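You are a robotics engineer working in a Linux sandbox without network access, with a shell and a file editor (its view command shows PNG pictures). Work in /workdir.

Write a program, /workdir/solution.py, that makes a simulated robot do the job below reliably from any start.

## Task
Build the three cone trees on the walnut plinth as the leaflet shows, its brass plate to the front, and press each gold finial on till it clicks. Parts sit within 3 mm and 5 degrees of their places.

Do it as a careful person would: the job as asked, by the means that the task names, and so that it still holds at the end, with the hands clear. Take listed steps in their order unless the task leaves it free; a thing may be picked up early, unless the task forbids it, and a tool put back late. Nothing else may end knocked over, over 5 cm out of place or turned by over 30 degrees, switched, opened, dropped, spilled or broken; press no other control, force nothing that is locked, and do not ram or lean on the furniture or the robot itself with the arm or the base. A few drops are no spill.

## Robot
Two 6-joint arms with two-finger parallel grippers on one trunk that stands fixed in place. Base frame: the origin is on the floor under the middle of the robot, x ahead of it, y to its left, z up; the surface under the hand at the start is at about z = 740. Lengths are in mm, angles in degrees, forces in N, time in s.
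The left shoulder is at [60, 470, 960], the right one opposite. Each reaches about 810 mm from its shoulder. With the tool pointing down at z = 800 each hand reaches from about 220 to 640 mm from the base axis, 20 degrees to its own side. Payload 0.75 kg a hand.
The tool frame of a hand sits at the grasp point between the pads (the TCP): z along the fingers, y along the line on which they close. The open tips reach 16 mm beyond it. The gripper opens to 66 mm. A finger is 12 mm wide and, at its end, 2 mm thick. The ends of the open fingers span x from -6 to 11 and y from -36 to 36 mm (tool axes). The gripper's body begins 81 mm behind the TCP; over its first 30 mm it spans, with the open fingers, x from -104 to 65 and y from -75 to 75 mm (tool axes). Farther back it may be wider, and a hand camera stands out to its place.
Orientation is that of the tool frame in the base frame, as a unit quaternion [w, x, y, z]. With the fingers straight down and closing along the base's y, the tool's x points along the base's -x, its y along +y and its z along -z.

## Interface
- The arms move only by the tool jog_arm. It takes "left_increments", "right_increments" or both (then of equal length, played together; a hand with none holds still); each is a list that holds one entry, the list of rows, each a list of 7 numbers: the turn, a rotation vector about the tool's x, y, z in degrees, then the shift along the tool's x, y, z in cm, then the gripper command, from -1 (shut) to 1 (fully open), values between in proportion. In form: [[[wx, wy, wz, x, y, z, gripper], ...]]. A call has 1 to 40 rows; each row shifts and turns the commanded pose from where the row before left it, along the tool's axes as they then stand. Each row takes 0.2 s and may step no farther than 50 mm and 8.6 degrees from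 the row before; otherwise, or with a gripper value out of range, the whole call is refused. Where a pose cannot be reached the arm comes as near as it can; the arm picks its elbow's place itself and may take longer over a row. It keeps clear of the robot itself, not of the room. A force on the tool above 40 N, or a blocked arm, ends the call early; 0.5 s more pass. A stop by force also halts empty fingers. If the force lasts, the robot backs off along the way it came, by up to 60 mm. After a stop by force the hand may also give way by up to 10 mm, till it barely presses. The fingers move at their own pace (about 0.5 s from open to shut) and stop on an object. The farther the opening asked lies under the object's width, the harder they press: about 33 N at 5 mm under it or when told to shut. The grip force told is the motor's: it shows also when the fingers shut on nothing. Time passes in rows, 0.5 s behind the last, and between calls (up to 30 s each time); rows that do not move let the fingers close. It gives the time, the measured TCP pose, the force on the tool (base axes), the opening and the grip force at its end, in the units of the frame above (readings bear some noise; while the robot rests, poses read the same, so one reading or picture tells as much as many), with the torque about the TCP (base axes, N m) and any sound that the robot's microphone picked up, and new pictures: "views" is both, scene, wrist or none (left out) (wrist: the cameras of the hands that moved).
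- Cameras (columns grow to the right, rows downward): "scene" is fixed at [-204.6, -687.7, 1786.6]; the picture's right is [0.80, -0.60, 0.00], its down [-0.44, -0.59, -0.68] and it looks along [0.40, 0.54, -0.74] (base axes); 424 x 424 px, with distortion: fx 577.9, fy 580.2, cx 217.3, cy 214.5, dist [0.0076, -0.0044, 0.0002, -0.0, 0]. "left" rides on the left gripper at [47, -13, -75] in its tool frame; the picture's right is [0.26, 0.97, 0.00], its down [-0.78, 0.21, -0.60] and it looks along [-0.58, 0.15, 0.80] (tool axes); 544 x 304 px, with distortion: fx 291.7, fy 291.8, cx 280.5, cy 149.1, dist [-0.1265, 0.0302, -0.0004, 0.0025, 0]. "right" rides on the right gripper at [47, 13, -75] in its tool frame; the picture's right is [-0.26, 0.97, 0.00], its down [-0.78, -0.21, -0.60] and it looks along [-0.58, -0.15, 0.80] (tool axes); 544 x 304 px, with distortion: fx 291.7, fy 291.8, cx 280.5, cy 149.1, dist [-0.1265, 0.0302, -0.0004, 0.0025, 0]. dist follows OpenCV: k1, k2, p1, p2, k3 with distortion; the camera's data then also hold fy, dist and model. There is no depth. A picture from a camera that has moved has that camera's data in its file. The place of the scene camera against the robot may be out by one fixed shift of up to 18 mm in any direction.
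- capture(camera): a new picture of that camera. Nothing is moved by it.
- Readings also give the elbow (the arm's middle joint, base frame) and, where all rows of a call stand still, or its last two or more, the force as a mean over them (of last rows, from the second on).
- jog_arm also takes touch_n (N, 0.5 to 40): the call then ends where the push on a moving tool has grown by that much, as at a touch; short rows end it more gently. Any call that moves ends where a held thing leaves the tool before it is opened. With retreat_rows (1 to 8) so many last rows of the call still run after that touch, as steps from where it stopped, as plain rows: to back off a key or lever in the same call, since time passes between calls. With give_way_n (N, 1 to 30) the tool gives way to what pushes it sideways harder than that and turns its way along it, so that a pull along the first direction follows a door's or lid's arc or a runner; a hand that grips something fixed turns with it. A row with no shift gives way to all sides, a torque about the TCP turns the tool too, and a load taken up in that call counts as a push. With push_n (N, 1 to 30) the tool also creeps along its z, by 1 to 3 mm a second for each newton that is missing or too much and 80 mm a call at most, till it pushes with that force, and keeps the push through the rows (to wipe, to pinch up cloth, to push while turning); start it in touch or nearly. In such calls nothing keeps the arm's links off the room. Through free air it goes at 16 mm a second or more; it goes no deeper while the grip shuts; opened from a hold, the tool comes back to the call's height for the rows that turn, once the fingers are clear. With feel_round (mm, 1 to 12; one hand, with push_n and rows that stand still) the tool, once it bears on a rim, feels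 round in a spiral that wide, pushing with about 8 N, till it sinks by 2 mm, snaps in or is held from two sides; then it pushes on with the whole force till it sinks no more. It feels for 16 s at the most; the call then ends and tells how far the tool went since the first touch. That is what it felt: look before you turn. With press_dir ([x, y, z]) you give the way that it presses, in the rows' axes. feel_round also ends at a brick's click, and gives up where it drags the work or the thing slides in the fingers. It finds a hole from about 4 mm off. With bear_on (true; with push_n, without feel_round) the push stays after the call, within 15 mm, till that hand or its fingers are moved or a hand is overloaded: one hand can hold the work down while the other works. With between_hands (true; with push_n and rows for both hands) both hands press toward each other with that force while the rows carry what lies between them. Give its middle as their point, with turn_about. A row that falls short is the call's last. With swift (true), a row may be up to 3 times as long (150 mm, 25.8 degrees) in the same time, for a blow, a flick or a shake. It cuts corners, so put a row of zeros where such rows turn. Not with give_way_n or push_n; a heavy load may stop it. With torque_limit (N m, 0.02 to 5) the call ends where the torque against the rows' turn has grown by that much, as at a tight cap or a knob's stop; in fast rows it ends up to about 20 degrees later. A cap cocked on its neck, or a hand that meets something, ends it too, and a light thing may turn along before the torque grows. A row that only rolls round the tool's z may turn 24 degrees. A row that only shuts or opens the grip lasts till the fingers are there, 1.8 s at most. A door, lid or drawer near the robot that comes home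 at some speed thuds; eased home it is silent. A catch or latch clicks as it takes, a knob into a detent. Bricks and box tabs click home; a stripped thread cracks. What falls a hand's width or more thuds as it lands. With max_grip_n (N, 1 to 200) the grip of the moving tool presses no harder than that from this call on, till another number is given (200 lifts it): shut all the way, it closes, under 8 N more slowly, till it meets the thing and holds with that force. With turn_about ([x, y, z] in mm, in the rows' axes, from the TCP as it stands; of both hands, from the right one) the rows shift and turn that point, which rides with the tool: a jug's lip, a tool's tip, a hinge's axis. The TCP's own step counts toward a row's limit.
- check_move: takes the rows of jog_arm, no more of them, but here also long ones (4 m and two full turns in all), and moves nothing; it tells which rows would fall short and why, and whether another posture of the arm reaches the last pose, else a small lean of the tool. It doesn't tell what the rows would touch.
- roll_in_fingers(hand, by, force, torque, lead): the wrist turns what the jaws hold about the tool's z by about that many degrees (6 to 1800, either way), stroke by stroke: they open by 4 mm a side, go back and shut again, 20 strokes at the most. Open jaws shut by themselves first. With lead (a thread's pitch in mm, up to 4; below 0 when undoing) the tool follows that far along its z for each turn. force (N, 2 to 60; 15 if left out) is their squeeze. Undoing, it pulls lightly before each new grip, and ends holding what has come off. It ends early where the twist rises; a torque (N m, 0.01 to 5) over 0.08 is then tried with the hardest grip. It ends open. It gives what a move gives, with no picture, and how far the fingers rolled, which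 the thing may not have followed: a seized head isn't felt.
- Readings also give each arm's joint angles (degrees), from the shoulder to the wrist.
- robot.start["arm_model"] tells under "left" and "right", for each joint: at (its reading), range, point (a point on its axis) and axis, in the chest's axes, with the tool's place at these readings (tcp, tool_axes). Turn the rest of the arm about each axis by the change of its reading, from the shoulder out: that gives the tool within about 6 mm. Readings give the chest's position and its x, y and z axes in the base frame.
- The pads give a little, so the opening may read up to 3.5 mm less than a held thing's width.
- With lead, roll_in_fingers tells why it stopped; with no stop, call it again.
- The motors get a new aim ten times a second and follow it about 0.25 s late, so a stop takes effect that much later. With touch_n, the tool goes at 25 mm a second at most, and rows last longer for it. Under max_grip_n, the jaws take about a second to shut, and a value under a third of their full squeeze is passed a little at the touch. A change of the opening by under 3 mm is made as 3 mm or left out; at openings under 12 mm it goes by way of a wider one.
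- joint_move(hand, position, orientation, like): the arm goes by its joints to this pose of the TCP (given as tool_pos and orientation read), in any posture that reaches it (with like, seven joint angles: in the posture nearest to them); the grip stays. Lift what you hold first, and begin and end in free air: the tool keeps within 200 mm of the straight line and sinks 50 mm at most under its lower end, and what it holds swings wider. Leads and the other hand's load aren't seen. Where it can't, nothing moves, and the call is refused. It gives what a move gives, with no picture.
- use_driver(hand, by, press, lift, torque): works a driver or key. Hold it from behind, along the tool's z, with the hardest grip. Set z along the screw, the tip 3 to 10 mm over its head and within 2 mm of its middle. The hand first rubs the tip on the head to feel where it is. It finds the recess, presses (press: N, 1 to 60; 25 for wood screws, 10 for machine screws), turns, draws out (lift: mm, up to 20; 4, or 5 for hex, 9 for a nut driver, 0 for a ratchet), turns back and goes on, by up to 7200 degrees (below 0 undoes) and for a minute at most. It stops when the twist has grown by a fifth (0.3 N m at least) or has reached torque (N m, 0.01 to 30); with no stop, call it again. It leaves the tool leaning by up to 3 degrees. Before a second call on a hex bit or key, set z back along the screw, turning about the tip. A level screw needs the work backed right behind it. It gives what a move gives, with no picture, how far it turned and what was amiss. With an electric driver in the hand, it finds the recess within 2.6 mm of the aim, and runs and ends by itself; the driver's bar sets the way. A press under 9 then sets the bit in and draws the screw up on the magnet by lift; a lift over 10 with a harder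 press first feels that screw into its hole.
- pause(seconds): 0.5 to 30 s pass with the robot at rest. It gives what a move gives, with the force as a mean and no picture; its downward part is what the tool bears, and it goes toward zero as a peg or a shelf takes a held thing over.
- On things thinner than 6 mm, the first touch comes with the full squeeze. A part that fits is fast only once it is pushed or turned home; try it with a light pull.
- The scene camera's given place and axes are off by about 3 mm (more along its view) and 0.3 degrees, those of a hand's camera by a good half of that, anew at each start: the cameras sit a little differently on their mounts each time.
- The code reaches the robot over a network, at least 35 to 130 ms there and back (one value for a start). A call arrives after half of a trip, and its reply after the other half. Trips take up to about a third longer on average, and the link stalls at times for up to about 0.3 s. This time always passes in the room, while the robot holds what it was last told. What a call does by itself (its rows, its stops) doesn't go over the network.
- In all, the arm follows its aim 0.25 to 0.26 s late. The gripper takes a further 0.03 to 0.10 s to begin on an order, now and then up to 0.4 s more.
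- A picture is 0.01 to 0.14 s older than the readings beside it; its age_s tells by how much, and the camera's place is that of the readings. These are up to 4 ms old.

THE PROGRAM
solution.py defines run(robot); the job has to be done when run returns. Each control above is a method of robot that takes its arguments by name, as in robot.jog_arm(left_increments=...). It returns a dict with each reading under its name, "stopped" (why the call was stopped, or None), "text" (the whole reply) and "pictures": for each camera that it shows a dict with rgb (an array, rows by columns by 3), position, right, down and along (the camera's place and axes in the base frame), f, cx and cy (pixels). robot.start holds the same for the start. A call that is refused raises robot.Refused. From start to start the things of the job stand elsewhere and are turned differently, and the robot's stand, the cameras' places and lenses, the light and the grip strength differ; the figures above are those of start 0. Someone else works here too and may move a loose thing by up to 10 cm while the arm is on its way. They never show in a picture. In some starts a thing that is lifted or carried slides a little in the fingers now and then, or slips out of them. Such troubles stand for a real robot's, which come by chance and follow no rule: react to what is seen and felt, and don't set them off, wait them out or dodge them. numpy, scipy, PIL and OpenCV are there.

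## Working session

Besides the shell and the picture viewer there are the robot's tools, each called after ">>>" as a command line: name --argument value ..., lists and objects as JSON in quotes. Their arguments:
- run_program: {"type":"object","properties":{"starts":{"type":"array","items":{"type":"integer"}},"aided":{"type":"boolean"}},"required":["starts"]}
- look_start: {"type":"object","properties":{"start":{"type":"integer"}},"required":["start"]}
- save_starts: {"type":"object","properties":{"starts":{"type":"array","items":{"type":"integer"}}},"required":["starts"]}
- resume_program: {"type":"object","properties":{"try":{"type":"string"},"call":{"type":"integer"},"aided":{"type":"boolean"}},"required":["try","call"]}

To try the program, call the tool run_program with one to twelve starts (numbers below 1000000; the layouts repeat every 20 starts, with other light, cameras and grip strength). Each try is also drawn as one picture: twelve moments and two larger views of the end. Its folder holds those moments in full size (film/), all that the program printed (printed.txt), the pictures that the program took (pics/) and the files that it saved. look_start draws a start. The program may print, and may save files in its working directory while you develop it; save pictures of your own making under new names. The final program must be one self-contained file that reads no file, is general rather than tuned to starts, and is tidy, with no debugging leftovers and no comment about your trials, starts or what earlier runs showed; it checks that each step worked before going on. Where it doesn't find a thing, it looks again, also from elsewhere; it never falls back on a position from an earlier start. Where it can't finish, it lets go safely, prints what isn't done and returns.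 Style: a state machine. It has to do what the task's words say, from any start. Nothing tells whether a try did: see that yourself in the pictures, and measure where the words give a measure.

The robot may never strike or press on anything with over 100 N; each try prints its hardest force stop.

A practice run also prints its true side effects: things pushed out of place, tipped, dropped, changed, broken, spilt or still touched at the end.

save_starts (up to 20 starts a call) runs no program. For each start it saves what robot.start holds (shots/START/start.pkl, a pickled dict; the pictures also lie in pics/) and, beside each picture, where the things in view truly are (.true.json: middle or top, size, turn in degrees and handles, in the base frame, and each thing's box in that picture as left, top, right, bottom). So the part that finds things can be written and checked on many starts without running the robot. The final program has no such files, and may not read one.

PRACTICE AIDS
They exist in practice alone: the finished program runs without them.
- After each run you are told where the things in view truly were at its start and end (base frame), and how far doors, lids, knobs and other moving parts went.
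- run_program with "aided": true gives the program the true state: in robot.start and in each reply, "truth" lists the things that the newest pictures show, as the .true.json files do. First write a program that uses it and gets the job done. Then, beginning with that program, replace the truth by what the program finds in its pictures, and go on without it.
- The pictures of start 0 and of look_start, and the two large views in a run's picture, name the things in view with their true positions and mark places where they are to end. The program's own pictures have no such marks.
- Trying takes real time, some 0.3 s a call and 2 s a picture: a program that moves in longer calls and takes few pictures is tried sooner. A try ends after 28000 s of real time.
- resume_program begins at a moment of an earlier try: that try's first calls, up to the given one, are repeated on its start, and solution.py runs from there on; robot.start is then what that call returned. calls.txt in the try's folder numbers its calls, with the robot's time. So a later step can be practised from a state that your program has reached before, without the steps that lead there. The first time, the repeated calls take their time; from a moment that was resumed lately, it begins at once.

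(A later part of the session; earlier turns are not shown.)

```bash
cd /workdir && ls && wc -l src/*.py dev/*.py
```

```text
dev
pics
runs
shots
solution.py
src
start0
tmp
tools_m.py
   83 src/10_geometry.py
   81 src/20_arm.py
   18 src/25_gripper.py
   66 src/30_view.py
   59 src/35_shape.py
   69 src/40_fit.py
  104 src/50_hand.py
   53 dev/an1.py
   47 dev/an2.py
   45 dev/an3.py
    6 dev/an4.py
   16 dev/an5.py
   65 dev/base.py
   34 dev/e1.py
   35 dev/e10.py
   35 dev/e11.py
   22 dev/e12.py
   12 dev/e13.py
   22 dev/e2.py
   60 dev/e3.py
   30 dev/e4.py
   16 dev/e5.py
   28 dev/e6.py
   25 dev/e7.py
   20 dev/e9.py
   49 dev/geo.py
   65 dev/survey_opt.py
   38 dev/x4.py
 1203 total
```

```bash
cd /workdir && cat src/10_geometry.py src/20_arm.py src/25_gripper.py
```

```text
import functools

import numpy as np
import cv2
from scipy.spatial import ConvexHull
from scipy.spatial.transform import Rotation

UP = np.array([0.0, 0.0, 1.0])


# ----------------------------------------------------------------------------- geometry

def turn(vector):
    """Rotation matrix of a rotation vector in degrees."""
    return Rotation.from_rotvec(np.radians(vector)).as_matrix()


def turn_of(matrix):
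    """Rotation vector, in degrees, of a rotation matrix."""
    return np.degrees(Rotation.from_matrix(matrix).as_rotvec())


def about(axis, degrees):
    """Rotation matrices about a coordinate axis (0, 1 or 2)."""
    a = np.radians(np.asarray(degrees, float))
    i, j = (axis + 1) % 3, (axis + 2) % 3
    m = np.zeros(a.shape + (3, 3))
    m[..., axis, axis] = 1
    m[..., i, i] = m[..., j, j] = np.cos(a)
    m[..., j, i] = np.sin(a)
    m[..., i, j] = -np.sin(a)
    return m


def unit(v):
    return v / (np.linalg.norm(v, axis=-1, keepdims=True) + 1e-12)


def angle_between(a, b):
    return float(np.degrees(np.arccos(np.clip(unit(a) @ unit(b), -1, 1))))


def frame_of(axis):
    """A rotation whose z is the given axis."""
    x = np.cross([0.0, 1.0, 0.0], axis) if abs(axis[1]) < 0.9 else np.cross(axis, UP)
    x = unit(x)
    return np.column_stack([x, np.cross(axis, x), axis])


def heading(degrees):
    a = np.radians(degrees)
    return np.stack([np.cos(a), np.sin(a), np.zeros_like(a)], -1)


def attitude(azimuth, lean):
    """Tool pointing down, then leant by `lean` so that the fingers point toward `azimuth`."""
    return about(2, azimuth) @ about(1, 180.0 - np.asarray(lean, float))


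class Solid:
    """A convex body, given by its corners."""

    def __init__(self, corners):
        hull = ConvexHull(np.asarray(corners, float))
        self.corners = hull.points[hull.vertices]
        self.planes = np.unique(np.round(hull.equations, 5), axis=0)

    def distance(self, points):
        """Signed distance of points, never overestimated."""
        return (points @ self.planes[:, :3].T + self.planes[:, 3]).max(-1)

    def blocks(self, eye, points, grow=0.0):
        """Which of the sight lines from eye to the points pass through the body."""
        start = self.planes[:, :3] @ eye + self.planes[:, 3] - grow
        rate = (points - eye) @ self.planes[:, :3].T
        t = -start / np.where(np.abs(rate) < 1e-9, 1e-9, rate)
        enter = np.where(rate < 0, t, 0.0).max(-1)
        leave = np.where(rate >= 0, t, 1.0).min(-1)
        return np.maximum(enter, 0.0) < np.minimum(leave, 1.0)


def box(xs, ys, zs):
    return np.array([[x, y, z] for x in xs for y in ys for z in zs], float)


# ----------------------------------------------------------------------------- the arms

UPPER_ARM = np.array([59.55, 0.0, 300.0])
FOREARM = 300.0
WRIST_TO_TCP = 199.7
JOINT_LOW = np.array([-150.0, -95.0, 14.0, -115.0, 16.0, -168.0])
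JOINT_HIGH = np.array([150.0, 66.0, 160.0, 115.0, 118.0, 168.0])
# What a calibration holds: joint offsets, shift and tilt of the shoulder, turn and shift of
# the camera on its mount, and the sag of the wrist under the gripper's weight.
CAL_START = np.array([0.0] * 17 + [0.3])
CAL_SPREAD = np.array([1, .5, .5, 3, 2, 3, 5, 5, 8, .3, .3, .15, .15, .15, 1.3, 1.3, 1.3, .15])


class Kinematics:
    """One arm: where its motors say the tool is, and where it truly is once calibrated."""

    def __init__(self, side):
        self.side = side
        self.shoulder = np.array([60.0, -470.0 * side, 960.0])
        self.cal = CAL_START.copy()

    def chain(self, q):
        """Elbow, wrist, forearm frame and tool rotation for joint angles."""
        s = self.side
        upper = about(2, s * q[..., 0]) @ about(1, q[..., 1])
        elbow = self.shoulder + upper @ UPPER_ARM
        fore = upper @ about(1, q[..., 2]) @ about(2, s * q[..., 3])
        tool = fore @ about(1, q[..., 4]) @ about(2, s * q[..., 5])
        return elbow, elbow + FOREARM * fore[..., 2], fore, tool

    def read_pose(self, q):
        _, wrist, _, tool = self.chain(q)
        return tool, wrist + WRIST_TO_TCP * tool[..., 2]

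    def read_joints(self, rot, pos):
        """Inverse of read_pose; NaN where the pose is out of reach."""
        w = pos - WRIST_TO_TCP * rot[..., 2] - self.shoulder
        d, a, b = np.linalg.norm(w, axis=-1), np.linalg.norm(UPPER_ARM), FOREARM
        azimuth = np.degrees(np.arctan2(w[..., 1], w[..., 0]))
        slope = np.degrees(np.arctan2(np.hypot(w[..., 0], w[..., 1]), w[..., 2]))
        with np.errstate(invalid="ignore"):
            upper = slope - np.degrees(np.arccos((a * a + d * d - b * b) / (2 * a * d)))
            fore = slope + np.degrees(np.arccos((b * b + d * d - a * a) / (2 * b * d)))
        upper = upper - np.degrees(np.arctan2(UPPER_ARM[0], UPPER_ARM[2]))
        m = np.swapaxes(about(2, azimuth) @ about(1, fore), -1, -2) @ rot
        roll = np.degrees(np.arctan2(m[..., 1, 2], m[..., 0, 2]))
        pitch = np.degrees(np.arccos(np.clip(m[..., 2, 2], -1, 1)))
        spin = np.degrees(np.arctan2(m[..., 2, 1], -m[..., 2, 0]))
        s = self.side
        return np.stack([s * azimuth, upper, fore - upper, s * roll, pitch, s * spin], -1)

    def joint_errors(self, q, cal):
        _, _, fore, tool = self.chain(q)
        moment = np.cross(tool @ np.array([-0.16, 0.0, 0.72]), -UP)
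        axes = np.stack([self.side * fore[..., 2], fore[..., 1], self.side * tool[..., 2]], -2)
        sag = cal[17] * (axes @ moment[..., None])[..., 0]
        return cal[:6] + np.concatenate([np.zeros_like(sag), sag], -1)

    def pose(self, q, cal=None):
        """True rotation and position of the tool."""
        cal = self.cal if cal is None else cal
        rot, pos = self.read_pose(q + self.joint_errors(q, cal))
        tilt = about(0, cal[9]) @ about(1, cal[10])
        return tilt @ rot, (pos - self.shoulder) @ tilt.T + self.shoulder + cal[6:9]

    def joints(self, rot, pos):
        """Inverse of pose; NaN where the pose is out of reach or near a joint's limit."""
        tilt = about(0, self.cal[9]) @ about(1, self.cal[10])
        pos = (pos - self.shoulder - self.cal[6:9]) @ tilt + self.shoulder
        q = self.read_joints(tilt.T @ rot, pos)
        q = q - self.joint_errors(q - self.cal[:6], self.cal)
        allowed = ((q > JOINT_LOW) & (q < JOINT_HIGH)).all(-1)
        return np.where(allowed[..., None], q, np.nan)

    def camera(self, q, mount, cal=None):
        """True rotation and position of the camera whose given mount is (rotation, position)."""
        cal = self.cal if cal is None else cal
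        rot, pos = self.pose(q, cal)
        return rot @ mount[0] @ turn(cal[11:14]), pos + rot @ (mount[1] + cal[14:17])


@functools.lru_cache(maxsize=None)
def gripper_solids(opening, side):
    """The gripper as convex bodies in the tool's axes: the fingers first, then the body."""
    half = opening / 2
    bodies = []
    for s in (1, -1):
        sections = [((-1, 8), 0, 2, 16.5), ((-8, 12), 0, 9, 0), ((-24, 25), 3.5, 29, -35), ((-29, 29), 5, 29, -50)]
        bodies.append(np.vstack([box(xs, (s * (half + a), s * (half + b)), (z,)) for xs, a, b, z in sections]))
    bodies.append(box((-22, 21), (-half - 29, half + 29), (-73, -52)))
    bodies.append(box((-25, 23), (-75, 75), (-100, -73)))
    bodies.append(box((-40, 12), (-16, 16), (-135, -85)))
    bodies.append([[x, y, z] for x, z in ((-104, -96), (-64, -113), (-74, -135), (-112, -118), (-40, -135))
                   for y in (-22, 22)])
    bodies.append(box((23, 64), (13 * side - 11, 13 * side + 11), (-93, -71)))
    bodies.append(np.vstack([40 * heading(np.arange(0, 360, 45.0)) + z * UP for z in (-135, -230)]))
    return [Solid(corners) for corners in bodies]
```

```bash
cd /workdir && cat src/30_view.py src/35_shape.py src/40_fit.py src/50_hand.py
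```

```text
# ----------------------------------------------------------------------------- pictures

def sample(image, uv):
    """Bilinear look-up of an image at pixel positions of any shape."""
    flat = uv.reshape(-1, 2).astype(np.float32)
    count = len(flat)
    padded = np.zeros((count // 1024 + 1, 1024, 2), np.float32)
    padded.reshape(-1, 2)[:count] = flat
    out = cv2.remap(image, padded, None, cv2.INTER_LINEAR, borderMode=cv2.BORDER_REPLICATE)
    return out.reshape((-1,) + image.shape[2:])[:count].reshape(uv.shape[:-1] + image.shape[2:])


class View:
    """A picture with the place of its camera and of the grippers that may hide things in it."""

    def __init__(self, picture):
        self.rgb = np.ascontiguousarray(picture["rgb"])
        self.size = np.array(self.rgb.shape[1::-1], float)
        self.focal = np.array([picture["f"], picture.get("fy", picture["f"])], float)
        self.centre = np.array([picture["cx"], picture["cy"]], float)
        self.dist = np.array(picture.get("dist", np.zeros(5)), float)
        axes = np.column_stack([picture["right"], picture["down"], picture["along"]])
        self.rot = Rotation.from_matrix(axes).as_matrix()
        self.eye = np.array(picture["position"], float)
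        self.screens = []
        self.smooth = cv2.GaussianBlur(self.rgb.astype(np.float32), (0, 0), 0.7)
        self.level = cv2.GaussianBlur(self.smooth.mean(2), (0, 0), 2.5) + 25.0

    def pixels(self, local):
        """Pixels of points given in the camera's axes; far outside for points it cannot see."""
        z = np.maximum(local[..., 2], 1e-3)
        x, y = np.clip(local[..., 0] / z, -1.6, 1.6), np.clip(local[..., 1] / z, -1.6, 1.6)
        k1, k2, p1, p2, k3 = self.dist
        r = x * x + y * y
        gain = 1 + r * (k1 + r * (k2 + r * k3))
        u = x * gain + 2 * p1 * x * y + p2 * (r + 2 * x * x)
        v = y * gain + 2 * p2 * x * y + p1 * (r + 2 * y * y)
        uv = np.stack([u, v], -1) * self.focal + self.centre
        return np.where(local[..., 2:] > 5, uv, -1e4)

    def project(self, points):
        return self.pixels((points - self.eye) @ self.rot)

    def rays(self, uv):
        matrix = np.array([[self.focal[0], 0, self.centre[0]], [0, self.focal[1], self.centre[1]], [0, 0, 1]])
        xy = cv2.undistortPoints(np.asarray(uv, float).reshape(-1, 1, 2), matrix, self.dist)[:, 0]
        return unit(np.column_stack([xy, np.ones(len(xy))])) @ self.rot.T

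    def on_level(self, uv, height):
        """Where the pixels' rays meet a level plane."""
        rays = self.rays(uv)
        return self.eye + rays * ((height - self.eye[2]) / np.minimum(rays[:, 2], -1e-3))[:, None]

    def inside(self, uv, border=3.0):
        return ((uv >= border) & (uv <= self.size - 1 - border)).all(-1)

    def sees(self, points, border=3.0):
        """Which points lie in the picture with no gripper before them."""
        seen = self.inside(self.project(points), border)
        for rot, pos, solids in self.screens:
            eye, local = (self.eye - pos) @ rot, (points - pos) @ rot
            for solid in solids:
                seen &= ~solid.blocks(eye, local, 0.8)
        return seen


# ----------------------------------------------------------------------------- turned shapes

class Shape:
    """A part turned about its z axis. The profile (radius, height) runs anticlockwise."""

    GRID = 0.25

    def __init__(self, profile, smooth=()):
        self.profile = np.array(profile, float)
        self.smooth = set(smooth)
        self.radius, self.height = self.profile.max(0)
        step = np.roll(self.profile, -1, 0) - self.profile
        self.normals = unit(np.column_stack([step[:, 1], -step[:, 0]]))
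        cells = np.ceil(np.array([self.radius, self.height]) / self.GRID).astype(int) + 5
        mask = np.zeros(cells[::-1], np.uint8)
        cv2.fillPoly(mask, [np.round(self.profile / self.GRID + [0, 2]).astype(np.int32)], 1)
        self.filled = cv2.erode(mask, np.ones((3, 3), np.uint8)) > 0

    def unhidden(self, points, eye):
        """Which points of its surface the shape itself leaves in sight."""
        steps = np.arange(0.7, min(2.5 * self.radius + 15, 90), 0.9)
        walk = points[:, None] + unit(eye - points)[:, None] * steps[:, None]
        rows, cols = self.filled.shape
        r = np.minimum(np.hypot(walk[..., 0], walk[..., 1]) / self.GRID + 0.5, cols - 1).astype(int)
        z = np.clip(walk[..., 2] / self.GRID + 2.5, 0, rows - 1).astype(int)
        return ~self.filled[z, r].any(1)

    def edges(self, eye, spacing):
        """Points, tangents and curve numbers of the rims and outlines seen from the eye."""
        reach, bearing = np.hypot(eye[0], eye[1]) + 1e-9, np.degrees(np.arctan2(eye[1], eye[0]))
        points, tangents, curves = [], [], []
        count = len(self.profile)
        for i, (r, z) in enumerate(self.profile):
            r2, z2 = self.profile[(i + 1) % count]
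            if r > 0:
                n = int(np.clip(2 * np.pi * r / spacing, 16, 64))
                around = heading(bearing + (np.arange(n) + 0.5) * 360 / n)
                if i in self.smooth:
                    facing = self.normals[[i - 1, i]] @ [around @ eye - r, np.full(n, eye[2] - z)]
                    around = around[facing[0] * facing[1] < 0]
                points.append(r * around + z * UP)
                tangents.append(np.cross(UP, around))
                curves.append(np.full(len(around), i))
            nr, nz = self.normals[i]
            cosine = (r - nz * (eye[2] - z) / nr) / reach if nr > 0.05 else 2.0
            if abs(cosine) < 1:
                n = int(np.clip(np.hypot(r2 - r, z2 - z) / spacing, 1, 40))
                t = ((np.arange(n) + 0.5) / n)[:, None]
                for k, sign in enumerate((1, -1)):
                    out = heading(bearing + sign * np.degrees(np.arccos(cosine)))
                    a, b = r * out + z * UP, r2 * out + z2 * UP
                    points.append(a + t * (b - a))
                    tangents.append(np.tile(unit(b - a), (n, 1)))
                    curves.append(np.full(n, (k + 1) * count + i))
        points, tangents, curves = map(np.concatenate, (points, tangents, curves))
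        keep = self.unhidden(points, eye)
        return points[keep], tangents[keep], curves[keep]


# ----------------------------------------------------------------------------- fitting edges

class Pose:
    """Where a turned part is: the middle of its foot, and its axis."""

    def __init__(self, foot, axis=UP):
        self.foot = np.array(foot, float)
        self.axis = unit(np.array(axis, float))

    def at(self, height):
        return self.foot + height * self.axis

    def moved(self, rot, pos):
        return Pose(rot @ self.foot + pos, rot @ self.axis)

    def within(self, rot, pos):
        return Pose((self.foot - pos) @ rot, self.axis @ rot)

    def stepped(self, step, pivot):
        """Shifted by step[:3] and turned by step[3:] (degrees) about the point at that height."""
        axis = turn(step[3:]) @ self.axis
        return Pose(self.at(pivot) + step[:3] - pivot * axis, axis)


class Trace:
    """The picture's edges across the curves of a model."""

    def __init__(self, view, points, tangents, pivot, window):
        uv = view.project(points)
        along = unit(view.project(points + 0.05 * tangents) - uv)
        across = along[:, ::-1] * [1, -1]
        shift = np.stack([((view.project(points + 0.05 * e) - uv) * across).sum(1) for e in np.eye(3)], 1) / 0.05
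        self.jacobian = np.hstack([shift, np.radians(np.cross(points - pivot, shift))])
        self.offsets = np.arange(-np.ceil(window), np.ceil(window) + 0.1, 0.5)
        reach = np.arange(-np.ceil(window) - 1, np.ceil(window) + 1.1, 0.5)
        line = uv[:, None] + reach[:, None] * across[:, None]
        before, on, after = (sample(view.smooth, line + k * along[:, None]) for k in (-1.0, 0.0, 1.0))
        mean = (before + on + after) / 3
        slope = np.linalg.norm(mean[:, 2:] - mean[:, :-2], axis=-1)
        aslant = np.linalg.norm(after - before, axis=-1)[:, 1:-1] / 2
        contrast = np.maximum(slope - 1.3 * aslant, 0)[:, 1:-1] / sample(view.level, line[:, 2:-2])
        self.strength = contrast ** 2 / (contrast ** 2 + 0.07 ** 2)
        low, mid, high = slope[:, :-2], slope[:, 1:-1], slope[:, 2:]
        self.peaks = np.where((mid >= low) & (mid > high), self.strength, 0.0)
        self.peak_at = self.offsets + np.clip(0.25 * (high - low) / np.maximum(2 * mid - low - high, 1e-6), -0.3, 0.3)

    def scores(self, steps):
        """Summed edge strength for each trial step of the model."""
        index = np.rint((steps @ self.jacobian.T - self.offsets[0]) * 2).astype(int)
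        padded = np.pad(self.strength, ((0, 0), (1, 1)))
        return padded[np.arange(len(padded)), np.clip(index + 1, 0, padded.shape[1] - 1)].sum(1)

    def pulls(self, step, sigma):
        """For each point the likeliest edge's offset, and its weight."""
        likely = self.peaks * np.exp(-0.5 * ((self.peak_at - (self.jacobian @ step)[:, None]) / sigma) ** 2)
        rows, best = np.arange(len(likely)), likely.argmax(1)
        return self.peak_at[rows, best], likely[rows, best]


def visible_edges(view, shape, pose, spacing_px=2.5):
    """The shape's edge points and tangents in the room that the view should show."""
    frame = frame_of(pose.axis)
    distance = np.linalg.norm(pose.at(shape.height / 2) - view.eye)
    points, tangents, curves = shape.edges((view.eye - pose.foot) @ frame, spacing_px * distance / view.focal[0])
    points, tangents = points @ frame.T + pose.foot, tangents @ frame.T
    keep = view.sees(points)
    return points[keep], tangents[keep], curves[keep]


# ----------------------------------------------------------------------------- moving a hand

FRICTION = np.array([0.17, 0.37, 0.42, 0.16, 0.25, 0.18])
FULL_OPENING = 66.0


class Hand:
    """Moves one arm. Each command leads the joints by the angle that their friction takes up."""

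    def __init__(self, robot, name):
        self.robot, self.name = robot, name
        self.kin = Kinematics(1 if name == "right" else -1)
        self.grip = 1.0
        self.lead = np.zeros(6)
        self.reply = robot.start
        self.read(robot.start)

    def read(self, reply):
        self.reply = reply
        w, x, y, z = reply[self.name + "_orientation"]
        self.told = Rotation.from_quat([x, y, z, w]).as_matrix(), np.array(reply[self.name + "_tool_pos"], float)
        self.q = self.kin.read_joints(*self.told)
        if np.isnan(self.q).any():
            self.q = np.delete(np.array(reply[self.name + "_joint angles"], float), 2)
        self.opening = float(reply[self.name + "_opening"])
        self.force = np.array(reply.get(self.name + "_mean force", reply[self.name + "_force"]), float)

    def pose(self):
        return self.kin.pose(self.q)

    def friction(self, q):
        """The shoulder's friction grows with the arm's reach."""
        reach = np.linalg.norm((self.kin.chain(q)[1] - self.kin.shoulder)[:2])
        return FRICTION + np.array([0, 0.00163 * reach, 0, 0, 0, 0])

    def send(self, aims, rest=0, pressing=False, **options):
        """Commands a row for each set of joint angles; says whether all rows ran."""
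        start = self.q + self.lead
        aims = np.vstack([start, np.reshape(aims, (-1, 6))])
        rot, pos = self.kin.read_pose(aims)
        rows = [[*turn_of(rot[i].T @ rot[i + 1]), *((pos[i + 1] - pos[i]) @ rot[i] / 10), self.grip]
                for i in range(len(aims) - 1)] + [[0, 0, 0, 0, 0, 0, self.grip]] * rest
        whole = True
        for i in range(0, len(rows), 40):
            part = [[float(v) for v in row] for row in rows[i:i + 40]]
            self.read(self.robot.jog_arm(**{self.name + "_increments": [part]}, views="none", **options))
            if self.reply["stopped"] or "out of reach" in self.reply["text"]:
                whole = False
                break
        if not whole or "push_n" in options:
            self.lead = np.zeros(6)
        elif pressing:
            self.lead = aims[-1] - self.q
        else:
            self.lead = np.clip(aims[-1] - self.q, -self.friction(self.q), self.friction(self.q))
        return whole

    def aims_for(self, track):
        """The commands under which the joints follow a track of joint angles."""
        aims, last, lead = [], self.q, self.lead
        for q in track:
            lead = np.where(np.abs(q - last) > 0.02, np.sign(q - last) * self.friction(q), lead)
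            last = np.where(np.abs(q - last) > 0.02, q, last)
            aims.append(last + lead)
        return aims

    def line(self, rot, pos, step):
        """Joint angles along the straight way to a true pose, or None if it leaves the reach."""
        rot0, pos0 = self.pose()
        swing = turn_of(rot @ rot0.T)
        count = int(max(np.linalg.norm(pos - pos0) / step, np.linalg.norm(swing) / 4)) + 1
        t = np.arange(1, count + 1)[:, None] / count
        track = self.kin.joints(turn(t * swing) @ rot0, pos0 + t * (pos - pos0))
        return None if np.isnan(track).any() else track

    def slide(self, rot, pos, step=12.0, **options):
        track = self.line(rot, pos, step)
        return track is not None and self.send(self.aims_for(track), **options)

    def settle(self, rot, pos, within=0.7, tries=5):
        """Corrects till the tool is at the pose; returns what distance is left."""
        for _ in range(tries):
            if np.linalg.norm(self.pose()[1] - pos) < within:
                break
            self.slide(rot, pos, step=4.0)
        return np.linalg.norm(self.pose()[1] - pos)

    def travel(self, corners, pace=1.0):
        """Runs along straight lines in joint space."""
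        track, last = [], self.q
        for q in corners:
            rot, pos = self.kin.read_pose(last + np.linspace(0, 1, 21)[:, None] * (q - last))
            shift = np.linalg.norm(np.diff(pos, axis=0), axis=1).max() * 20
            swing = np.linalg.norm(turn_of(np.swapaxes(rot[:-1], 1, 2) @ rot[1:]), axis=1).max() * 20
            count = int(max(shift / 32, swing / 6) / pace) + 1
            track += [last + (q - last) * k / count for k in range(1, count + 1)]
            last = q
        return self.send(self.aims_for(track))

    def set_opening(self, width, **options):
        self.grip = float(np.clip(2 * width / FULL_OPENING - 1, -1, 1))
        return self.send([], rest=2, **options)
```

```bash
cd /workdir && cat dev/geo.py dev/an1.py dev/x4.py dev/mk.sh dev/e13.py tools_m.py; ls runs runs/017_start21 runs/017_start21/pics
```

```text
import pickle,glob,sys
sys.path.insert(0,'/workdir'); sys.path.insert(0,'/workdir/dev')
for f in ('10_geometry','20_arm','25_gripper','30_view','35_shape'): exec(open(f'/workdir/src/{f}.py').read())
from scipy.optimize import least_squares
from tools_m import sheet
np.set_printoptions(precision=2,suppress=True,linewidth=160)
def qR(q): return Rotation.from_quat([q[1],q[2],q[3],q[0]]).as_matrix()
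SIDE={'left':-1,'right':1}
def calib(st):
    obs=pickle.load(open(f'/workdir/tmp/obs{st}.pkl','rb')); out={}
    for h in SIDE:
        K=Kinematics(SIDE[h]); O=[b for b in obs if b['h']==h]
        mr=Rotation.from_matrix([b['Rt'].T@b['R'] for b in O]).mean().as_matrix(); mp=np.mean([b['Rt'].T@(b['C']-b['pt']) for b in O],0)
        Q=[];P=[];U=[]
        for b in O:
            Rt=b['R']@mr.T; q=K.read_joints(Rt,b['C']-Rt@mp)
            for o in b['o']: Q.append(q);P.append(o[0]);U.append(o[1])
        Q,P,U=map(np.array,(Q,P,U)); V=View(dict(O[0]['p'],rgb=np.zeros((304,544,3),'u1')))
        def f(c):
            R,C=K.camera(Q,(mr,mp),c); return np.r_[(V.pixels(np.einsum('ni,nij->nj',P-C,R))-U).ravel()/.25,(c-CAL_START)/CAL_SPREAD]
        s=least_squares(f,CAL_START,loss='soft_l1'); K.cal=s.x; K.mount=(mr,mp); out[h]=K
    return out
def mkview(K,p):
    V=View(p); Rt=V.rot@K.mount[0].T; V.q=K.read_joints(Rt,V.eye-Rt@K.mount[1]); V.rot,V.eye=K.camera(V.q,K.mount); return V
def crop(V,P,half,pts,out=460,gain=True,cols=None):
    c=V.project(np.array(P,float)); s=V.focal[0]/((np.array(P)-V.eye)@V.rot)[2]; w=half*s; z=out/(2*w)
    M=np.array([[z,0,out/2-z*c[0]],[0,z,out/2-z*c[1]]]); im=cv2.warpAffine(V.rgb,M,(out,out),flags=cv2.INTER_CUBIC)
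    if gain: im=np.clip((im/max(np.percentile(im,97),1))**.8*235,0,255).astype('u1')
    for k,p in enumerate(V.project(pts) if len(pts) else []):
        u=M@[*p,1]
        if abs(u).max()<5000: cv2.circle(im,(int(u[0]*8),int(u[1]*8)),9,(0,255,255) if cols is None else cols[k],-1,cv2.LINE_AA,3)
    return im
def draw(V,S,pos,axis=UP,P=None,half=None,sp=2):
    F=frame_of(np.array(axis,float)); pos=np.array(pos,float); e,_,_=S.edges((V.eye-pos)@F,sp)
    return crop(V,pos+F[:,2]*S.height/2 if P is None else P,half or max(S.radius,S.height/2)*1.25,pos+e@F.T)
def loadviews():
    out=[]
    for st,run,h,rot,eye,rgb,truth,p in pickle.load(open('/workdir/tmp/views.pkl','rb')):
        V=View(dict(p,rgb=rgb,right=rot[:,0],down=rot[:,1],along=rot[:,2],position=eye)); V.st,V.run,V.h,V.truth=st,run,h,truth; out.append(V)
    return out
def ortho(views,z,xr,yr,res=1.):
    xs=np.arange(xr[1],xr[0],-res); ys=np.arange(yr[1],yr[0],-res); P=np.stack([*np.meshgrid(xs,ys,indexing='ij'),np.full((len(xs),len(ys)),z)],-1); st=[]
    for V in views:
        uv=V.project(P); im=sample(V.rgb,uv).astype('f4'); im[~V.inside(uv)|(im.max(-1)<30)]=np.nan; st.append(im)
    import warnings; warnings.simplefilter('ignore')
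    im=np.nan_to_num(np.nanmedian(st,0)).astype('u1').copy()
    for x in range(int(xr[0])//50*50,int(xr[1]),50): r=int((xr[1]-x)/res); cv2.line(im,(0,r),(12,r),(255,255,0)); cv2.putText(im,str(x),(14,r+4),0,.4,(255,255,0))
    for y in range(int(yr[0])//50*50,int(yr[1]),50): c=int((yr[1]-y)/res); cv2.line(im,(c,0),(c,12),(255,255,0)); cv2.putText(im,str(y),(c-12,24),0,.4,(255,255,0))
    return im
import sys; sys.path.insert(0,'/workdir/dev'); sys.path.insert(0,'/workdir')
from base import *
from scipy.optimize import least_squares
def cam(p):
    R=np.array([p['right'],p['down'],p['along']]).T; u,s,vt=np.linalg.svd(R); return u@vt,np.array(p['position'],float)
def proj(p,R,C,P):
    c=(np.atleast_2d(P)-C)@R; x=c[:,0]/c[:,2]; y=c[:,1]/c[:,2]; r=x*x+y*y; k=p['dist']; d=1+k[0]*r+k[1]*r*r+k[4]*r**3
    return np.c_[p['f']*(x*d+2*k[2]*x*y+k[3]*(r+2*x*x))+p['cx'],p['fy']*(y*d+k[2]*(r+2*y*y)+2*k[3]*x*y)+p['cy']]
A=np.linspace(0,2*np.pi,32,endpoint=False); CIR=np.c_[np.cos(A),np.sin(A),0*A]
def hole(p,g,R,C,P,rad,w):
    uv=proj(p,R,C,P+rad*CIR); c0=proj(p,R,C,P)[0]
    if (uv.min(0)<6).any() or (uv.max(0)>[538,298]).any(): return None
    d=uv-c0
    def samp(q): return cv2.remap(g,q[...,0].astype('f4'),q[...,1].astype('f4'),cv2.INTER_LINEAR)
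    o=np.mgrid[-w:w+.1:.5,-w:w+.1:.5].reshape(2,-1).T
    sc=np.percentile(samp(c0+o[:,None]+1.3*d)-samp(c0+o[:,None]+.6*d),20,axis=1)
    if sc.max()<12: return None
    c=c0+o[sc.argmax()]
    t=np.linspace(.4,1.6,25); pr=samp(c+t[None,:,None]*d[:,None]); dr=np.maximum(np.diff(pr,axis=1),0)**3
    tt=(dr*(t[1:]+t[:-1])/2).sum(1)/(dr.sum(1)+1e-9)
    sol=np.linalg.lstsq(np.c_[np.ones(32),CIR[:,:2]],tt,rcond=None)[0]
    res=np.std(tt-np.c_[np.ones(32),CIR[:,:2]]@sol)
    if res>.1: return None
    return c+sol[1]*d[0]+sol[2]*d[8],sol[0]*rad
def feats(T):
    o=[]
    for t in T:
        if t['tilt']==0 and any(k in t['name'] for k in ('spool','disc','cone')):
            o.append((t['name'],np.array([*t['centre'][:2],t['foot_top_z'][1]]),t.get('box')))
    return o
if __name__=='__main__':
  for st in (0,6,13):
    L=pickle.load(open(f'/workdir/runs/004_start{st}/log.pkl','rb'))
    out=[]
    for tag,c,r in L:
        if tag!='v': continue
        h=c[0]; p=r['pictures'][h]; R,C=cam(p)
        T=[t for t in r['truth'] if 'box' in t and min(t['box'][:2])>0 and t['box'][2]<543 and t['box'][3]<303 and t['tilt']==0]
        def pts(t):
            x,y,_=t['centre']; z0,z1=t['foot_top_z']; a=t['size'][0]/2; n=t['name']
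            prof=[(a,z0),(9,z1)] if 'cone' in n else [(a,z0),(a,z0+3),(11,z1)] if 'disc' in n else [(a,z0),(a,z1)] if 'spool' in n else [(a,z0+5),(a-6,z1)] if 'collar' in n else [(5,z0),(3,z1)] if 'rod' in n else [(6,z0),(11,z0+11),(0,z1)]
            return np.vstack([[x,y,z]+r_*CIR for r_,z in prof])
        if len(T)<3: continue
        Rt,pt=qR(r[h+'_orientation']),np.array(r[h+'_tool_pos'])
        def f(v):
            D=rv(v[:3]); o=[]
            for t in T:
                uv=proj(p,D@R,pt+v[3:]+D@(C-pt),pts(t)); b=np.r_[uv.min(0),uv.max(0)]-t['box']; o+=[(b[0]+b[2])/2,(b[1]+b[3])/2]
            return np.r_[o,v[3:]/15]
        s=least_squares(f,np.zeros(6),loss='soft_l1')
        out.append((h,s.x))
        if st==0 : print(h[0],np.round(r[h+'_joint angles']).astype(int),len(T),'world',s.x,'tool',Rt.T@s.x[:3],round(np.std(s.fun),1))
    for h in ('left','right'): a=np.array([o for k,o in out if k==h]); print(st,h,a.mean(0),a.std(0))
import pickle
np.set_printoptions(precision=1, suppress=True, linewidth=160)
LOGF=open('log.txt','w')
def log(*a): print(*a,file=LOGF,flush=True)
def hands(robot):
    H={h:Hand(robot,h) for h in ('left','right')}
    for h in H: H[h].kin.cal=np.array(CAL[h])
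    return H
def go(h,az,lean,pos,settle=False):
    R=attitude(az,lean); pos=np.array(pos,float); q=h.kin.joints(R,pos)
    assert not np.isnan(q).any(),(az,lean,pos)
    h.travel([q])
    if settle: h.settle(R,pos)
def extra(h): return [l for l in h.reply['text'].split('\n') if not l.startswith(('left_','right_','chest','t:')) and 'joints allow' not in l]
def st(h,tag,pos=None): log(tag,'t',h.reply['t'],h.pose()[1]-(0 if pos is None else pos),'F',h.force,'o',h.opening,h.reply[h.name+'_grasp_force'],h.reply['stopped'] or '',extra(h) or '')
def tr(robot,name,cam='scene'):
    r=robot.capture(camera=cam); log('   truth',[(t['name'],t['centre'],t['tilt']) for t in r['truth'] if name in t['name']])
class Hold:
    def __init__(s,h,az,lean,foot,G,zt,w,back=0,grip=200,up=40):
        s.h=h; s.R=R=attitude(az,lean); foot=np.array(foot,float); P=foot+[0,0,G]-R@[3,0,zt]
        h.set_opening(w); B=-heading(az)*back
        go(h,az,lean,P*[1,1,0]+B+[0,0,1000]); h.slide(R,P+B+[0,0,25]); h.slide(R,P+[0,0,8],step=6); h.slide(R,P); h.settle(R,P,1.2,2)
        h.set_opening(0,max_grip_n=grip); h.send([],rest=4); st(h,'shut',P)
        a,b=h.pose(); s.foot=(foot-b)@a; s.foot[1]=(np.array([0,0,0])-(a.T@UP)*G)[1]
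        h.slide(R,b+[0,0,up],step=5); h.slide(R,b*[1,1,0]+[0,0,1000])
    def at(s):
        a,b=s.h.pose(); return b+a@s.foot
    def to(s,p,**k):
        ok=s.h.slide(s.R,np.array(p)-s.R@s.foot,**k)
        if not ok: log('   !!slide',extra(s.h))
    def over(s,az,lean,p):
        s.R=attitude(az,lean); P=np.array(p)-s.R@s.foot; go(s.h,az,lean,P*[1,1,0]+[0,0,max(1000,P[2])]); s.to(p)
    def peck(s,T,depth=5):
        T=np.array(T,float); s.to(T+[0,0,17])
        for z in (8,3): s.to(T+[0,0,z])
        e=[s.at()-T]
        for z in (-1,-3,-depth): s.to(T+[0,0,z],step=3,pressing=z<-1); e.append(s.at()-T)
        log('  peck',*e,s.h.force); return e[-1][2]<-depth+2
#!/bin/bash
# exploration build: library + stored calibration + experiment
cd /workdir; cat src/10_geometry.py src/20_arm.py src/50_hand.py > solution.py
python3 -c "
import pickle; print('CAL=',{h:[round(float(x),3) for x in c] for h,(c,m) in pickle.load(open('tmp/cal0.pkl','rb')).items()})" >> solution.py
cat dev/x4.py $1 >> solution.py
SURVEY = [(10, -10, 240, -470, 1040), (0, -20, 330, -310, 1070), (-70, -10, 480, -160, 1020), (20, -10, 220, -130, 1040),
          (60, 0, 280, -140, 1070), (60, -10, 310, -210, 1070), (90, -10, 300, -160, 1040), (120, -40, 350, -140, 1040),
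          (120, 0, 460, -160, 1040), (90, 0, 470, -500, 1070), (110, -20, 300, -500, 1020)]
def run(robot):
    H={h:Hand(robot,h) for h in ('left','right')}; out=[]
    for h in H.values(): go(h,0,0,[280,-480*h.kin.side,1070])
    for h in H.values():
        s=h.kin.side
        for az,lean,x,y,z in SURVEY:
            go(h,az*s,lean,[x,y*s,z]); h.send([],rest=1); out.append((h.name,dict(robot.capture(camera=h.name))))
        go(h,0,0,[280,-480*s,1070])
    pickle.dump(out,open('out.pkl','wb'))
import pickle, json, numpy as np, cv2
def load(i): return pickle.load(open(f'/workdir/shots/{i}/start.pkl','rb'))
def truth(i): return json.load(open(f'/workdir/shots/{i}/pics/000_scene.true.json'))['things']
def sheet(ims, cols, path, scale=1.0):
    ims=[cv2.resize(i,None,fx=scale,fy=scale,interpolation=cv2.INTER_CUBIC) for i in ims]
    h=max(i.shape[0] for i in ims); w=max(i.shape[1] for i in ims)
    rows=(len(ims)+cols-1)//cols
    o=np.zeros((rows*h,cols*w,3),np.uint8)
    for k,i in enumerate(ims):
        o[k//cols*h:k//cols*h+i.shape[0],k%cols*w:k%cols*w+i.shape[1]]=i
    cv2.imwrite(path,o[:,:,::-1])
runs:
002_start1
003_start0
004_start0
004_start13
004_start6
005_start0
006_start0
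007_start0
008_start0
009_start0
010_start0
011_start0
011_start3
011_start8
012_start0
013_start0
014_start0
015_start0
016_start0
017_start21
017_start23
017_start27
017_start28
017_start29
017_start33
017_start35
017_start38

runs/017_start21:
calls.txt
film
film.png
log.txt
out.pkl
pics
printed.txt
solution.py

runs/017_start21/pics:
000_left.json
000_left.png
000_right.json
000_right.png
000_scene.json
000_scene.png
006_left.json
006_left.png
009_left.json
009_left.png
013_left.json
013_left.png
017_left.json
017_left.png
020_left.json
020_left.png
023_left.json
023_left.png
027_left.json
027_left.png
030_left.json
030_left.png
034_left.json
034_left.png
037_left.json
037_left.png
041_left.json
041_left.png
046_right.json
046_right.png
049_right.json
049_right.png
053_right.json
053_right.png
057_right.json
057_right.png
060_right.json
060_right.png
063_right.json
063_right.png
067_right.json
067_right.png
070_right.json
070_right.png
074_right.json
074_right.png
077_right.json
077_right.png
081_right.json
081_right.png
```

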